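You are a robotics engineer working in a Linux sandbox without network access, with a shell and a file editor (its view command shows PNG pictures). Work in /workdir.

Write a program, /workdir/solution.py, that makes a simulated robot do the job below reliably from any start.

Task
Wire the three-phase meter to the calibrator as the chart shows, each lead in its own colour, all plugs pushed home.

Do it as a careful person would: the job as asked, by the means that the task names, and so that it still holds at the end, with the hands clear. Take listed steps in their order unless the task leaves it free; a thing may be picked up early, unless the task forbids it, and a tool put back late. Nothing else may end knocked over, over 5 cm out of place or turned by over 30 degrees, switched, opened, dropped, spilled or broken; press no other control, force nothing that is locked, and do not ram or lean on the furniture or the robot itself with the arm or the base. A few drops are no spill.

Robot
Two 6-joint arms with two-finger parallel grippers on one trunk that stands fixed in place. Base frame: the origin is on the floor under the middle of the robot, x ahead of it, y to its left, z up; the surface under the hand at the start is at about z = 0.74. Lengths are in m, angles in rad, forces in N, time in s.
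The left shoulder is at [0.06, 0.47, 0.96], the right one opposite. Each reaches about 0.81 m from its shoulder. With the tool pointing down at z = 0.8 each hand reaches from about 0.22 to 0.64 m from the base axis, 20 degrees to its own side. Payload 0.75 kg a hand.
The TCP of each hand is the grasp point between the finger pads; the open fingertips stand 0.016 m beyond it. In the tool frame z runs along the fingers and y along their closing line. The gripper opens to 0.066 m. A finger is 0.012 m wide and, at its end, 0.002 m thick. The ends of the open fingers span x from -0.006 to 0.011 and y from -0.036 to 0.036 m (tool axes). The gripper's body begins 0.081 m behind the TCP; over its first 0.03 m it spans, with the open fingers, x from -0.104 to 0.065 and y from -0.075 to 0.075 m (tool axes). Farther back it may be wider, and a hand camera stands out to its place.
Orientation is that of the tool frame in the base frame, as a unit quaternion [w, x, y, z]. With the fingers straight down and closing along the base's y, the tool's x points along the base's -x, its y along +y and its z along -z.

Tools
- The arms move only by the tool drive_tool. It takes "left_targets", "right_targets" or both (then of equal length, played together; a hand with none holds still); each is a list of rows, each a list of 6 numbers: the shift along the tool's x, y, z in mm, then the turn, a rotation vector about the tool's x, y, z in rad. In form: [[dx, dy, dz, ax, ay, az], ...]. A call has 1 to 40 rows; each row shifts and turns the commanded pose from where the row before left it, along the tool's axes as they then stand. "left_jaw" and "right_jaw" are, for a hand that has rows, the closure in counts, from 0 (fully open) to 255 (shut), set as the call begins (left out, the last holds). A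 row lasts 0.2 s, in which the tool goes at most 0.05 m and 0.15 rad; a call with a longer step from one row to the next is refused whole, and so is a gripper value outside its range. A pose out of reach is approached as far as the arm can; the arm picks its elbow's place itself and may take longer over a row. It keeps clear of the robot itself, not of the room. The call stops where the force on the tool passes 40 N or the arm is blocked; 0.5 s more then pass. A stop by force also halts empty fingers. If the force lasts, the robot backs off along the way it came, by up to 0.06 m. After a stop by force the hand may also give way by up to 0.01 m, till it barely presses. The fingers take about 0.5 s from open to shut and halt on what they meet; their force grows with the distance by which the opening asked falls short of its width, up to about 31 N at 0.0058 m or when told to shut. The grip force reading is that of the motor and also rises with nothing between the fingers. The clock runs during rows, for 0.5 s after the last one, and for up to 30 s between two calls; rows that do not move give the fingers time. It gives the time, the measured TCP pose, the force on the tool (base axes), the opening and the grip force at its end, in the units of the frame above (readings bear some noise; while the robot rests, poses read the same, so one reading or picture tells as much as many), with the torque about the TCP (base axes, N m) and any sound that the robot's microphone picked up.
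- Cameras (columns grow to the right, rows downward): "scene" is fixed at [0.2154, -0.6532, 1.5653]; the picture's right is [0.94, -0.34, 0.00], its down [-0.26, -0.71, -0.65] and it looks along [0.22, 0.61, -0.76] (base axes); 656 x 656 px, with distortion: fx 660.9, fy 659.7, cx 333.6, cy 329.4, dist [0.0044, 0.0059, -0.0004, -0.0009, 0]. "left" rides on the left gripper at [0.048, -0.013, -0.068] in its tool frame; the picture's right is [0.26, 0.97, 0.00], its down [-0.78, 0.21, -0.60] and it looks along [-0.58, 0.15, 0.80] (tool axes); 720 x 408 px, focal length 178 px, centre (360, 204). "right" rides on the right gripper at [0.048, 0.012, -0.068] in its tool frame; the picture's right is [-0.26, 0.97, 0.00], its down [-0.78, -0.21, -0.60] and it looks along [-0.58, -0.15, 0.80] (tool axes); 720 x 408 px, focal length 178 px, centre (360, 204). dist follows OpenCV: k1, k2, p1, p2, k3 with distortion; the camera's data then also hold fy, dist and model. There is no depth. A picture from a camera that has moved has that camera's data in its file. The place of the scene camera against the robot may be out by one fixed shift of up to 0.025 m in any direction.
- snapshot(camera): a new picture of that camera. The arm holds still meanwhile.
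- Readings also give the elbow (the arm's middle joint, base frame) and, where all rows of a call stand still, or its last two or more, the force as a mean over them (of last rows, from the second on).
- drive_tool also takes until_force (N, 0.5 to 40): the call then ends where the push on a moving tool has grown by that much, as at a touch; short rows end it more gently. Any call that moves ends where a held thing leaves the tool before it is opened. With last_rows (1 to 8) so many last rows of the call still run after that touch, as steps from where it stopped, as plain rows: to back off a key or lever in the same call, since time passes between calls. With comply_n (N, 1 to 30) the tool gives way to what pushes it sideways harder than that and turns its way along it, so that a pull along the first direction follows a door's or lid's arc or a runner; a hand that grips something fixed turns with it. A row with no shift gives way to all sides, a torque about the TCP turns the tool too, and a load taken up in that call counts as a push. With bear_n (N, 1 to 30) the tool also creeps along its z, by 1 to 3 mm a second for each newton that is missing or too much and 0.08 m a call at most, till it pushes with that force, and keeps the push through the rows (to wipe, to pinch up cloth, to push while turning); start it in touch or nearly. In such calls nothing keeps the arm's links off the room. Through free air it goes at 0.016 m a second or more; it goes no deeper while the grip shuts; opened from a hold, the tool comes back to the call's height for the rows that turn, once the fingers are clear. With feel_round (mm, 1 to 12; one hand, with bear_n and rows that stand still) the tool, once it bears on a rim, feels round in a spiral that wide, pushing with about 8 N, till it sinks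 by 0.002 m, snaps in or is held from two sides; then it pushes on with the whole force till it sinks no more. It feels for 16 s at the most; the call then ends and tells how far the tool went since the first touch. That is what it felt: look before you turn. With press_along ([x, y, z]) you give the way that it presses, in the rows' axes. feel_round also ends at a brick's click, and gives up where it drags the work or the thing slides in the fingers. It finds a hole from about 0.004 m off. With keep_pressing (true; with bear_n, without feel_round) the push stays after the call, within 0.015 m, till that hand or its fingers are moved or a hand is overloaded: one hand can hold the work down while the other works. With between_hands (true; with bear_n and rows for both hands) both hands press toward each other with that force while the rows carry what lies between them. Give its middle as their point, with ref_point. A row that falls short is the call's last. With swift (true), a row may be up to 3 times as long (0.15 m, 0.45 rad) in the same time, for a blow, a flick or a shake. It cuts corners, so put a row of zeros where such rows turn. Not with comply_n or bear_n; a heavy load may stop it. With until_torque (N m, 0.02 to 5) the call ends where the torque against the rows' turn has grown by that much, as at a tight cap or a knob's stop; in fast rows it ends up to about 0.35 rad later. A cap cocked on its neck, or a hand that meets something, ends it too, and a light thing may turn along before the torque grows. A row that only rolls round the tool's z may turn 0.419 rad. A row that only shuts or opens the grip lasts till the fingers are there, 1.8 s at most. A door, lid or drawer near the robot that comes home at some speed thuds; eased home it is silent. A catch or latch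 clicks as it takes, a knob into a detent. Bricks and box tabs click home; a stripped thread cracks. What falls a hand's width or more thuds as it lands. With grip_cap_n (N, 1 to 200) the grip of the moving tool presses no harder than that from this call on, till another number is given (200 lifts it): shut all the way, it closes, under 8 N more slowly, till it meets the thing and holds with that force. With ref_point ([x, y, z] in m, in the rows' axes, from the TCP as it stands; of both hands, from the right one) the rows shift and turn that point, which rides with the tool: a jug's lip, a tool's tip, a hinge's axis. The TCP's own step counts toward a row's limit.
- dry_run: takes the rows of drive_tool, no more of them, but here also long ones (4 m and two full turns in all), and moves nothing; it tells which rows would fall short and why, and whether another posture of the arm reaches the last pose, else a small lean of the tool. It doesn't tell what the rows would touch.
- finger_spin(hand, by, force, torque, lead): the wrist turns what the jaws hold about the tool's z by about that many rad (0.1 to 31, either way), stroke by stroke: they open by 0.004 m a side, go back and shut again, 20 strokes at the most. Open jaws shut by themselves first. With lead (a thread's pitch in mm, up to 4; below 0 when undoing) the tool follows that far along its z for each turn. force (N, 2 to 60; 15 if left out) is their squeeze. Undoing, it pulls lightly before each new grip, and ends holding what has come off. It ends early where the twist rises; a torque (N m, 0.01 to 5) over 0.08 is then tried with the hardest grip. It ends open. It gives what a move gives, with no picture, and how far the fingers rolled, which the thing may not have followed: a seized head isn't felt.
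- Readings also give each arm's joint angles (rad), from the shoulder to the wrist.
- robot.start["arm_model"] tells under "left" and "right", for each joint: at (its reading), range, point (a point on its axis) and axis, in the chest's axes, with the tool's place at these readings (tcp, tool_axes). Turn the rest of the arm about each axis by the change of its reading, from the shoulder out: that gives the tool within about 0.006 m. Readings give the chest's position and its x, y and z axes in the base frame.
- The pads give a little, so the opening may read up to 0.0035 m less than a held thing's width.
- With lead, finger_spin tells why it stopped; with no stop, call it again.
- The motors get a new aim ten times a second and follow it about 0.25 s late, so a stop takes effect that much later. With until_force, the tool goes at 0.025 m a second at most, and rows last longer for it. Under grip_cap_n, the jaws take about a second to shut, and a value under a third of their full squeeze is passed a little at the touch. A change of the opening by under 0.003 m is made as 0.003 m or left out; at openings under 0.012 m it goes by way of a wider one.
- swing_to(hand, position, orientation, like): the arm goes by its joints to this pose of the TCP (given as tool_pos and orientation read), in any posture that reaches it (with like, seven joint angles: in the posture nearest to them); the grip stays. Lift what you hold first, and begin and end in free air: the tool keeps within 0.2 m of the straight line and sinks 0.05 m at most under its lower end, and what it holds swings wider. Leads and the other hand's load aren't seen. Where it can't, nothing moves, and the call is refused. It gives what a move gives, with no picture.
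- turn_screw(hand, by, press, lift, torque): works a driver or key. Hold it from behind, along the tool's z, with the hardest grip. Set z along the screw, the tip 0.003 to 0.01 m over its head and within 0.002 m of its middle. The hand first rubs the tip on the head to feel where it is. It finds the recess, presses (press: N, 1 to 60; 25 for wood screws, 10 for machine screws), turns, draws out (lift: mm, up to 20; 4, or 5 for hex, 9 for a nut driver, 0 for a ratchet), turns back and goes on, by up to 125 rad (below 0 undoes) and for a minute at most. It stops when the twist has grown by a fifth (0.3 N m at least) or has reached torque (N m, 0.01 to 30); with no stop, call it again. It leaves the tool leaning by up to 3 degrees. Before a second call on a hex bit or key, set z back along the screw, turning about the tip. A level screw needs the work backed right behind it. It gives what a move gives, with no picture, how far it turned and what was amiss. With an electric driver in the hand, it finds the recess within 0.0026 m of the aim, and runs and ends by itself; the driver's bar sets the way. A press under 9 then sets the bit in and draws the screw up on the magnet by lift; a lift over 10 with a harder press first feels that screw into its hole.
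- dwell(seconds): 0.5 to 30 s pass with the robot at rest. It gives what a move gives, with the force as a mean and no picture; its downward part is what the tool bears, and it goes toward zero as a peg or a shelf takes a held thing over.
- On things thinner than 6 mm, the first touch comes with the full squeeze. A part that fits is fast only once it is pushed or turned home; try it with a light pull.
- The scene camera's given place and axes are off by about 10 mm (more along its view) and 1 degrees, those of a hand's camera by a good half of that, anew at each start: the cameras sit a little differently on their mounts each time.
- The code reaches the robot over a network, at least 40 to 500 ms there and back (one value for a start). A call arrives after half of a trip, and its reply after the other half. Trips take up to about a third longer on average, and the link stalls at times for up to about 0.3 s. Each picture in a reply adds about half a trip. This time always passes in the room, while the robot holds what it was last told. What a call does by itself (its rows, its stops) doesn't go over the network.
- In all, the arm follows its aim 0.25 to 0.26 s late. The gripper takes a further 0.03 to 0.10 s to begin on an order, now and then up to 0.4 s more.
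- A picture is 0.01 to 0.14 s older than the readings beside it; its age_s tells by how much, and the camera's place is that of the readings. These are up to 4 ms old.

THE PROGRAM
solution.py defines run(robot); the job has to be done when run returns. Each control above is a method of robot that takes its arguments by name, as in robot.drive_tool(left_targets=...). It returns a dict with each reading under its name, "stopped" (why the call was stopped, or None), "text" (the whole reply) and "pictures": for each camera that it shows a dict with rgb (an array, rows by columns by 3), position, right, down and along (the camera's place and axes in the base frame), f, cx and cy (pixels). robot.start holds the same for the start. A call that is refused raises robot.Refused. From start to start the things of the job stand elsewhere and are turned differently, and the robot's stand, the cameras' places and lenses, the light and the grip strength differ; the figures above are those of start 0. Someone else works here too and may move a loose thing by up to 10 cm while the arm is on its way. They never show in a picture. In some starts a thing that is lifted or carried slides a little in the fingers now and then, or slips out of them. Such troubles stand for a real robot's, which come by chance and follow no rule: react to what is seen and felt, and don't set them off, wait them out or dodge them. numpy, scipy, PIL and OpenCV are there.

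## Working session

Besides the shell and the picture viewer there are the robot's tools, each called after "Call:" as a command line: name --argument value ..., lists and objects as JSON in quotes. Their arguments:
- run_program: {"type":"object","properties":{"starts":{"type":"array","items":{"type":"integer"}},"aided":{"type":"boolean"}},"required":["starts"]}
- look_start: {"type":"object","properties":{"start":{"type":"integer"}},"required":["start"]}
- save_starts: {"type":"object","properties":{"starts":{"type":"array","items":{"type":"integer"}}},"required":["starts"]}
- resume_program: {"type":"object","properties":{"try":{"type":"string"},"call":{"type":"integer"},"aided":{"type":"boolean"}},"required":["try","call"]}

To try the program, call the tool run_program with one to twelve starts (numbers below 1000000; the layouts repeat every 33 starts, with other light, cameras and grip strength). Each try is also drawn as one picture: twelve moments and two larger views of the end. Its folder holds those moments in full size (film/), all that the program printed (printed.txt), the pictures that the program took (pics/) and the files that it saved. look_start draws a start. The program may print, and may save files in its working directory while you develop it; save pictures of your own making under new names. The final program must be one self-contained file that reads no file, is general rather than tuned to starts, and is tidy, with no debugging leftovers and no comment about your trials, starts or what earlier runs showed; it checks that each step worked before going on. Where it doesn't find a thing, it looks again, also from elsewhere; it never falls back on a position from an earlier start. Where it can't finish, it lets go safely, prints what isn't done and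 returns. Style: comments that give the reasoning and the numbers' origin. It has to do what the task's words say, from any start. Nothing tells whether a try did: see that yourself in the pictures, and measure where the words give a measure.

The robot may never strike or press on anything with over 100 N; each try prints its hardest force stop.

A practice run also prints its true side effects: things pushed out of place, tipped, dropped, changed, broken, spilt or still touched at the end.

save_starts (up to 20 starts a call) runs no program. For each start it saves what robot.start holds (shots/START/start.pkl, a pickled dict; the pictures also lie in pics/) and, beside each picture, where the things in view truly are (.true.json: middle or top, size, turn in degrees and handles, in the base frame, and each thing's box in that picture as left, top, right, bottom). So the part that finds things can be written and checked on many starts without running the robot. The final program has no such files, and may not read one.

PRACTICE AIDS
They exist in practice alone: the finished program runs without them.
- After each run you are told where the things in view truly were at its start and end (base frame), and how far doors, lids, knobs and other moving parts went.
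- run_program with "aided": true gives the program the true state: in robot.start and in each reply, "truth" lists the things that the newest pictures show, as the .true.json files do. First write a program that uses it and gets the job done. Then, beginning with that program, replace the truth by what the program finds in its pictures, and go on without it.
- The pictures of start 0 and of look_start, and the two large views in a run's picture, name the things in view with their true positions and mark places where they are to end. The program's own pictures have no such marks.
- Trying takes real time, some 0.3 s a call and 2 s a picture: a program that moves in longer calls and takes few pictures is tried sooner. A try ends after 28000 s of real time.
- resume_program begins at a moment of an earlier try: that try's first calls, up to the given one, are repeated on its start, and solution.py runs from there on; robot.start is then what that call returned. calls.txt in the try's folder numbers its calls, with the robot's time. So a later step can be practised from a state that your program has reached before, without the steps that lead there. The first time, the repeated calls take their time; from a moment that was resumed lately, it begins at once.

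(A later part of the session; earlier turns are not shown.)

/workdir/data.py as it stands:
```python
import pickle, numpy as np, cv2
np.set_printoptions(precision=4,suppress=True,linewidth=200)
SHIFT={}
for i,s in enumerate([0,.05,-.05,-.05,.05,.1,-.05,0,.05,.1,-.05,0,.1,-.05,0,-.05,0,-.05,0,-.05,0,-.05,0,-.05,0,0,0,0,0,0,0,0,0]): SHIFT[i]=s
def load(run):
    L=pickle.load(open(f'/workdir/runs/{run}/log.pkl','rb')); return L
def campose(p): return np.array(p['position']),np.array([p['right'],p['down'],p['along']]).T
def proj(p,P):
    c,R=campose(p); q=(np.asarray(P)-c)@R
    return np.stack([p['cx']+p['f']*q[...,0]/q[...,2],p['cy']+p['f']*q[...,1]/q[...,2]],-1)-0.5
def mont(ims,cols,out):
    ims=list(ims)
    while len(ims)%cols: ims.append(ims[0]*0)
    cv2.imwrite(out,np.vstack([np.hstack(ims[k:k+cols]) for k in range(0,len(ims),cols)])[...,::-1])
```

```bash
cd /workdir && cat tmp/devhook.py tmp/run1.py build.sh dev.py; cat runs/015_start0/note.txt | cut -c1-220
```

```text
# ---- development only
import pickle, time, traceback, os
np.set_printoptions(precision=2, suppress=True, linewidth=250)
DEV = {"calls": 0, "t": 0.0, "shots": [], "log": None, "robot": None, "start": None}


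def fmt(v):
    if isinstance(v, np.ndarray) and v.shape == (4, 4):
        r = np.degrees(turn_of(v[:3, :3]))
        return "<%.1f %.1f %.1f | %.1f %.1f %.1f>" % (*(v[:3, 3] * 1000), *r)
    if isinstance(v, float):
        return "%.4g" % v
    return str(v)


def note(*a, **k):
    if DEV["log"] is None:
        DEV["log"] = open("note.txt", "w")
    DEV["log"].write("%d %.0fs " % (DEV["calls"], DEV["t"]) + " ".join(fmt(v) for v in a) + "\n")
    DEV["log"].flush()
    for n, v in k.items():
        np.save("%s_%d.npy" % (n, DEV["calls"]), v)


class Spy:
    def __init__(self, robot):
        self.robot, self.start, self.Refused = robot, robot.start, robot.Refused

    def __getattr__(self, name):
        def call(**k):
            DEV["calls"] += 1
            r = getattr(self.robot, name)(**k)
            DEV["t"] = r.get("time_s", DEV["t"])
            extra = [l for l in r["text"].split("\n") if l and not l.startswith(("left", "right", "chest", "time"))]
            if extra and name != "snapshot":
                note("TEXT", extra)
            if r.get("truth") and name == "snapshot":
                DEV["truth"] = r["truth"]
            return r
        return call


_look = Arm.look


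def look(self):
    picture = self.robot.snapshot(camera=self.name)["pictures"][self.name]
    shot = self.shot(picture)
    job = DEV.get("job")
    pickle.dump(dict(hand=self.name, picture=dict(picture), q=self.q, gap=self.gap, errors=self.errors.copy(),
                     places=dict(job.bench.places), seated=set(job.seated), truth=DEV.pop("truth", None)),
                open("shot_%04d.pkl" % DEV["calls"], "wb"))
    return shot


Arm.look = look
KEEP = ("errors", "sag", "lead", "aim", "q_aim", "q", "read", "gap", "force")


def checkpoint(job):
    state = dict(arms=[{k: getattr(a, k) for k in KEEP} for a in job.arms], places=job.bench.places, start=DEV["start"],
                 job={k: v for k, v in job.__dict__.items() if k not in ("arms", "bench", "working")},
                 working=job.working and job.working.name, calls=DEV["calls"])
    pickle.dump(state, open("state_%04d.pkl" % DEV["calls"], "wb"))
    note("checkpoint")


def dev_job(robot, state=None):
    spy = Spy(robot)
    if state:
        state = pickle.load(open(state, "rb"))
        spy.start = state["start"]
    DEV["start"] = {k: ({c: dict(p) for c, p in v.items()} if k == "pictures" else v) for k, v in spy.start.items()}
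    pickle.dump(DEV["start"], open("start.pkl", "wb"))
    job = DEV["job"] = Job(spy)
    if state:
        for a, s in zip(job.arms, state["arms"]):
            a.__dict__.update(s)
        job.bench.places = state["places"]
        job.__dict__.update(state["job"])
        job.working = {a.name: a for a in job.arms}.get(state["working"])
        DEV["calls"] = state["calls"]
    return job


def run(robot):
    job = dev_job(robot)
    try:
        job.prepare()
        for colour in job.order[:2]:
            job.wire(colour)
        checkpoint(job)
        job.overlook((0.42, 0.0, 0))
        job.park(job.working)
    except Exception:
        note(traceback.format_exc())
        print(traceback.format_exc()[-300:])
#!/bin/sh
# usage: build.sh [extra dev file appended]
cd /workdir; cat src/*.py $@ > solution.py; python -m py_compile solution.py
import sys, glob, types, time
from data import *
S=types.ModuleType('S'); exec(compile(''.join(open(f).read() for f in sorted(glob.glob('/workdir/src/*.py'))),'/workdir/solution.py','exec'),S.__dict__)
globals().update({k:v for k,v in S.__dict__.items() if not k.startswith('__')})
GAP={'f100':.0401,'f255':0.,'xfer':.0269,'far':.013,'near':.013,'pre':.0269,'pre2':.0269,'f150':.0269}
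class Fake:
    def __init__(s,start): s.start=start
def survey(run):
    L=load(run); arms={h:Arm(Fake(L[0][2]),h) for h in HANDS}; shots={h:[] for h in HANDS}
    for n,c,r in L[1:]:
        a=arms[c]; a.gap=GAP.get(n,.066); s=a.shot(r['pictures'][c]); s.name=n; s.truth=r.get('truth'); shots[c].append(s)
    return arms,shots
def calibrated(run,names=('look2','look0','look1','cal','far','near','xfer'),verbose=False):
    arms,shots=survey(run); B=Bench()
    for h in ('right','left'):
        a=arms[h]; B.fingers[a]=find_fingers(a,[s for s in shots[h] if s.name in('f100','look3','f150')])
        use=[s for n in names for s in shots[h] if s.name==n]
        for k,s in enumerate(use):
            s.locate()
            if k==0: assert B.discover(s)
            else: B.measure(s,12*MM if k<5 else 6*MM)
            if k<5 or k==len(use)-1: B.adjust()
        for s in use: s.locate(); B.measure(s,3*MM)
        R=B.adjust(); r=np.abs(np.concatenate([v for s,v in R.items() if s.arm is a])); f=B.fingers[a](a.mount())
        if verbose: print(run,h[0],len(r)//2,'med %.2f p90 %.2f'%(np.median(r),np.percentile(r,90)),'fing %.2f'%np.median(np.abs(f)),(a.errors*1000).round(1))
    for h in HANDS:
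        for s in shots[h]: s.locate()
    return arms,shots,B
def cached(run):
    try: e,pl=pickle.load(open(f'/workdir/tmp/cal_{run}.pkl','rb'))
    except FileNotFoundError:
        arms,shots,B=calibrated(run); e,pl={h:arms[h].errors for h in HANDS},B.places; pickle.dump((e,pl),open(f'/workdir/tmp/cal_{run}.pkl','wb'))
    arms,shots=survey(run); B=Bench(); B.places=pl
    for h in HANDS:
        arms[h].errors=e[h]
        for s in shots[h]: s.locate()
    return arms,shots,B
RUNS=[f'010_start{s}' for s in(1,3,5,13)]+[f'009_start{s}' for s in (1,3,5,7,13,20)]
PLUG_Y={'blue':(.311,.283),'red':(.255,.227),'green':(.199,.171),'yellow':(-.311,-.339),'white':(-.367,-.395),'black':(-.423,-.451)}
def true_plugs(B,col):
    """initial plugs in the calibrated frame (relative to the units)"""
    if col in('blue','red','green'): T,y0=B.unit(0),.0345
    else: T,y0=B.unit(1),-.1755
    return [T@frame([.0321,y-y0-.0006,-.0295]) for y in PLUG_Y[col]]
def crop_overlay(s,poses,centre=None,half=70,sc=4,gamma=1.0,img=None,cols=[(255,0,255),(0,255,255),(255,255,0)]):
    c=s.pixels((poses[0] if centre is None else centre)[:3,3]).round().astype(int)
    im=s.rgb if img is None else np.repeat(img[...,None],3,2)
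    M=np.array([[sc,0,-(c[0]-half)*sc+(sc-1)/2],[0,sc,-(c[1]-half)*sc+(sc-1)/2]],float)
    im=cv2.warpAffine(im,M,(2*half*sc,2*half*sc),flags=cv2.INTER_CUBIC)
    im=(255*(im.clip(0,255)/255)**gamma).astype(np.uint8)
    for k,P in enumerate(poses):
        pts,n,_=s.outline([apply(P,q) for q in PLUG]+[apply(P,prism(15,30,2,2))],2.5)
        for uv,v in zip(s.pixels(pts)@M[:,:2].T+M[:,2],s.visible(pts)):
            if v: cv2.circle(im,(int(round(uv[0])),int(round(uv[1]))),1,cols[k%len(cols)],-1)
    return im[::-1,::-1].copy()
25 36s calibrated right 74 [0.07 0.19] [  0.74   7.19  -1.84  -5.36 -22.36  11.04  -0.01   0.1   -0.06  -0.09   0.27  -1.02   1.21  -4.81   1.72  -0.33  10.08   3.46]
50 76s calibrated left 49 [0.14 0.42] [  1.04   6.06   3.38  -5.76 -14.81   1.19   0.32   1.07   1.     0.27  -0.76   0.16   2.65   6.16   5.02  -1.7   -6.38  -1.43]
52 81s chart {'red': (0, 1), 'yellow': (1, 3), 'blue': (2, 4), 'black': (3, 0), 'green': (4, 5), 'white': (5, 2)}
54 83s chart {'red': (0, 1), 'yellow': (1, 3), 'blue': (2, 4), 'black': (3, 0), 'green': (4, 5), 'white': (5, 2)}
63 104s order ['green', 'red', 'blue', 'yellow', 'white', 'black'] [2, 2, 2, 2, 2, 2]
63 104s checkpoint
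66 113s found green <558.7 201.0 751.1 | 1.6 0.9 0.8> <558.8 172.6 751.3 | -3.3 0.5 0.2>
66 113s step green 1 [(2, np.True_, np.float64(0.19258695718121707)), (1, np.False_, np.float64(0.4579182091943724))] left
68 118s spot <377.3 -20.0 751.2 | 0.0 0.0 -30.0> 1.431 0
71 123s close green <558.7 171.9 751.2 | 1.9 2.0 -0.3> <-0.1 -0.7 -0.2 | 5.2 1.5 -0.4>
75 129s down [-0.33  0.45 -0.81] [-2.9  2.8  1.5] tilt/roll [-13.69 -12.  ] 9.895
76 130s shut 0.0121 <1.8 0.0 16.4 | -0.0 -164.0 -0.0>
79 137s in hand green <3.0 0.3 -1.3 | 0.3 -2.0 0.0> 1 0.0119
81 140s laid green <380.1 -22.1 753.3 | -0.1 -0.4 -30.2> [-0.6  0.7  1.6]
83 144s checkpoint
87 151s found green <557.3 197.0 751.2 | 0.3 -0.2 20.6> <384.2 -28.6 751.1 | 4.7 -1.8 -57.4>
87 151s step green 0 [(0, np.False_, np.float64(0.1302857688659241)), (2, np.False_, np.float64(0.45382480424323823))] left
90 157s close green <557.9 197.1 750.7 | -1.7 0.3 20.7> <0.6 -0.1 -0.6 | -1.9 0.8 0.1>
94 163s down [-0.07 -0.42  0.41] [-2.9  1.4  1.1] tilt/roll [-21.5 -12. ] 9
95 164s shut 0.0119 <1.7 0.0 16.5 | -0.0 -157.3 -0.0>
98 171s in hand green <2.8 0.4 -1.0 | 0.5 -3.4 -0.0> 1 0.0119
100 174s glide <-35.3 -0.2 0.3 | -17.9 -0.0 -0.1> [-3.2  4.   0.8]
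101 175s glide <-30.4 0.2 0.5 | -17.9 -0.0 -0.1> [-3.5  3.6  1.1]
102 176s glide <-23.9 0.3 -0.4 | -18.0 -0.1 0.0> [-3.3  3.6  1.6]
103 177s glide <-19.7 -0.0 -0.9 | -18.1 0.1 -0.1> [-3.3  3.2  1.7]
104 180s enter <-8.1 -0.8 -1.6 | -18.0 0.3 0.2> [-5.99  4.67  0.09] tilt/roll [-18.23 -18.51] 5.553
105 182s push <-1.7 -1.0 -1.6 | -18.1 0.7 0.3> [-14.95   4.45  -2.35] [20.8   0.07  0.  ]
106 184s push <-1.4 -1.1 -1.7 | -18.2 0.8 0.1> [-21.81   6.98  -0.29] [29.64  3.69 -1.88]
107 186s push <-0.4 -1.3 -2.0 | -18.3 0.6 0.2> [-18.96  -0.59  -0.71] [32.99  9.34 -2.11]
108 187s TEXT ['stops so far: 1', 'stopped in row 5 (left hand): the arm was blocked; the commanded pose is now the measured one']
108 187s TROUBLE the left arm was stopped: stopped in row 5 (left hand): the arm was blocked; the commanded pose is now the measured one
108 187s checkpoint
109 191s TEXT ['stops so far: 1']
110 191s found red <558.5 257.0 751.1 | -0.9 0.9 0.8> <558.5 228.8 751.2 | -3.3 0.1 0.2>
110 191s step red 1 [(2, np.True_, np.float64(0.12590903312083687)), (1, np.False_, np.float64(0.38669779790670916))] left
111 196s TEXT ['stops so far: 1']
112 196s spot <407.3 30.0 751.2 | 0.0 0.0 0.0> 13.67 0
113 205s TEXT ['stops so far: 1']
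114 206s TEXT ['stops so far: 1']
115 206s close red <558.5 228.5 750.8 | -0.2 1.8 0.5> <0.0 -0.3 -0.5 | 3.1 1.7 0.4>
116 208s TEXT ['stops so far: 1']
117 209s TEXT ['stops so far: 1']
118 210s TEXT ['stops so far: 1']
119 211s TEXT ['stops so far: 1']
119 211s down [ 0.5  -2.08 -0.83] [-3.4  2.   1. ] tilt/roll [-22.   0.] 0.144
120 213s TEXT ['stops so far: 1']
120 213s shut 0.0119 <1.7 0.0 14.6 | -0.0 -156.1 -0.0>
121 215s TEXT ['stops so far: 1']
122 220s TEXT ['stops so far: 1']
123 220s in hand red <3.0 0.3 -1.2 | 0.8 -4.3 -0.4> 0.9873 0.0119
124 222s TEXT ['stops so far: 1']
125 223s TEXT ['stops so far: 1']
125 223s laid red <408.2 29.8 753.6 | 0.0 -0.1 0.1> [-2.8  2.4  0.9]
126 225s TEXT ['stops so far: 1']
127 227s TEXT ['stops so far: 1']
127 227s checkpoint
128 230s TEXT ['stops so far: 1']
130 234s TEXT ['stops so far: 1']
131 234s found red <555.0 255.5 751.2 | -0.1 0.3 27.1> <415.7 24.4 751.2 | 1.7 -0.3 -35.7>
131 234s step red 0 [(0, np.False_, np.float64(0.13481228016158736)), (2, np.False_, np.float64(0.38474154981362013))] left
132 238s TEXT ['stops so far: 1']
133 240s TEXT ['stops so far: 1']
134 240s close red <555.5 255.6 750.8 | -0.4 0.3 27.4> <0.5 -0.1 -0.4 | -0.3 0.1 0.4>
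135 241s TEXT ['stops so far: 1']
136 242s TEXT ['stops so far: 1']
137 244s TEXT ['stops so far: 1']
138 244s TEXT ['stops so far: 1']
138 244s down [-0.22 -0.19  0.15] [-3.3  1.9  1.3] tilt/roll [-22.   0.] 2.385e-16
139 246s TEXT ['stops so far: 1']
139 246s shut 0.0119 <3.2 0.0 13.5 | -0.0 -157.3 -0.0>
140 248s TEXT ['stops so far: 1']
141 252s TEXT ['stops so far: 1']
142 252s in hand red <4.3 0.4 -1.7 | 0.5 -2.3 -0.3> 1 0.0119
143 254s TEXT ['stops so far: 1']
144 255s TEXT ['stops so far: 1']
144 255s glide <-35.3 0.7 0.3 | 0.0 -0.0 0.1> [-2.2  2.5  0.8]
145 256s TEXT ['stops so far: 1']
145 256s glide <-30.9 0.2 -0.0 | -0.1 -0.0 0.1> [-3.2  2.7  0.1]
146 257s TEXT ['stops so far: 1']
146 257s glide <-24.3 -0.3 0.3 | -0.1 -0.0 0.1> [-2.7  2.3  1.1]
147 258s TEXT ['stops so far: 1']
147 258s glide <-19.9 -0.6 -0.6 | -0.1 -0.0 0.1> [-3.4  2.3 -0.3]
148 260s TEXT ['stops so far: 1']
148 260s enter <-7.0 -0.6 -1.4 | 0.3 0.6 0.0> [-6.98  4.63  1.32] tilt/roll [-20.39  -0.46] 0.1392
149 263s TEXT ['stops so far: 1']
149 263s push <-2.0 -0.3 -0.8 | -0.1 1.0 0.1> [-15.32   4.75  -5.96] [20.8   0.07  0.  ]
150 265s TEXT ['stops so far: 1']
150 265s push <-1.4 -0.1 -1.0 | -0.2 1.0 0.2> [-20.92   4.82   1.6 ] [29.34  3.93 -4.77]
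151 267s TEXT ['stops so far: 1']
151 267s push <-1.2 -0.1 -1.1 | -0.2 1.0 0.2> [-22.23   2.34  -0.41] [33.41  7.85 -3.49]
152 269s TEXT ['stops so far: 1']
152 269s push <-0.9 -0.1 -1.2 | -0.2 1.0 0.2> [-23.64   1.82   0.12] [36.42  9.79 -3.82]
153 271s TEXT ['stops so far: 1']
153 271s relaxed <-1.3 0.0 -0.8 | -0.0 1.1 0.2> [-2.3   1.29 -0.78]
154 272s TEXT ['stops so far: 1']
155 274s TEXT ['stops so far: 1']
156 275s TEXT ['stops so far: 1']
157 275s seated red 0 <-4.2 0.2 0.0 | 3.2 -0.5 -0.1> 0.8608
157 275s checkpoint
158 278s TEXT ['stops so far: 1']
159 278s found red <418.8 24.0 751.1 | 2.2 -0.4 -40.3>
159 278s step red 1 [(0, False, np.float64(0.2421715180204524))] right
160 283s TEXT ['stops so far: 1']
161 287s TEXT ['stops so far: 1']
162 288s TEXT ['stops so far: 1']
163 288s close red <419.1 23.6 751.2 | -1.4 1.0 -40.5> <0.5 -0.1 0.1 | -3.8 0.1 -0.3>
164 290s TEXT ['stops so far: 1']
165 292s TEXT ['stops so far: 1']
166 293s TEXT ['stops so far: 1']
167 294s TEXT ['stops so far: 1']
167 294s down [ 1.13 -0.18 -1.39] [-3.4 -4.6  2.1] tilt/roll [-20.87  18.  ] 5.4
168 295s TEXT ['stops so far: 1']
168 295s shut 0.0119 <-0.1 -0.0 18.7 | -0.0 -157.5 -0.0>
169 297s TEXT ['stops so far: 1']
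170 301s TEXT ['stops so far: 1']
171 301s in hand red <2.9 -0.8 1.4 | 0.2 -1.6 0.3> 1 0.0119
172 302s TEXT ['stops so far: 1']
173 304s TEXT ['stops so far: 1']
173 304s glide <-36.6 -0.0 0.3 | -0.0 0.2 -0.2> [-2.1 -2.   0.7]
174 305s TEXT ['stops so far: 1']
174 305s glide <-30.1 1.1 0.1 | 0.1 0.2 -0.2> [-3.1 -1.8 -0.1]
175 306s TEXT ['stops so far: 1']
175 306s glide <-24.0 0.4 0.0 | 0.2 -0.1 -0.0> [-2.4 -2.8  1. ]
176 307s TEXT ['stops so far: 1']
176 307s glide <-19.8 -0.6 -0.1 | 0.1 0.1 -0.2> [-3.  -2.   1.1]
177 309s TEXT ['stops so far: 1']
177 309s enter <-7.6 -0.8 0.2 | -0.3 0.1 -0.0> [-6.49 -4.3   1.38] tilt/roll [-20.88  -0.2 ] 0.05873
178 312s TEXT ['stops so far: 1']
178 312s push <-1.8 0.0 0.2 | -0.1 0.6 -0.4> [-17.42  -6.74  -3.13] [20.8   0.13  0.  ]
179 314s TEXT ['stops so far: 1']
179 314s push <-1.1 0.4 0.1 | 0.0 0.5 -0.3> [-18.21  -2.56  -1.02] [27.66 -5.13 -2.5 ]
180 315s TEXT ['stops so far: 1']
180 315s push <-0.6 0.3 -0.1 | 0.1 0.6 -0.3> [-20.15  -1.43   0.02] [33.89 -7.04 -3.32]
181 317s TEXT ['stops so far: 1']
181 317s push <-0.1 -0.2 0.3 | 0.3 0.6 -0.3> [-23.98  -2.88  -1.46] [38.57 -8.06 -3.3 ]
182 319s TEXT ['stops so far: 1']
182 319s relaxed <-0.4 -0.7 0.4 | 0.1 0.6 -0.3> [ 0.46 -0.09 -2.37]
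183 320s TEXT ['stops so far: 1']
184 322s TEXT ['stops so far: 1']
185 324s TEXT ['stops so far: 1']
186 324s seated red 1 <-2.7 0.4 0.2 | 18.5 -1.6 -0.7> 0.8143
186 324s checkpoint
187 326s TEXT ['stops so far: 1']
189 330s TEXT ['stops so far: 1']
```

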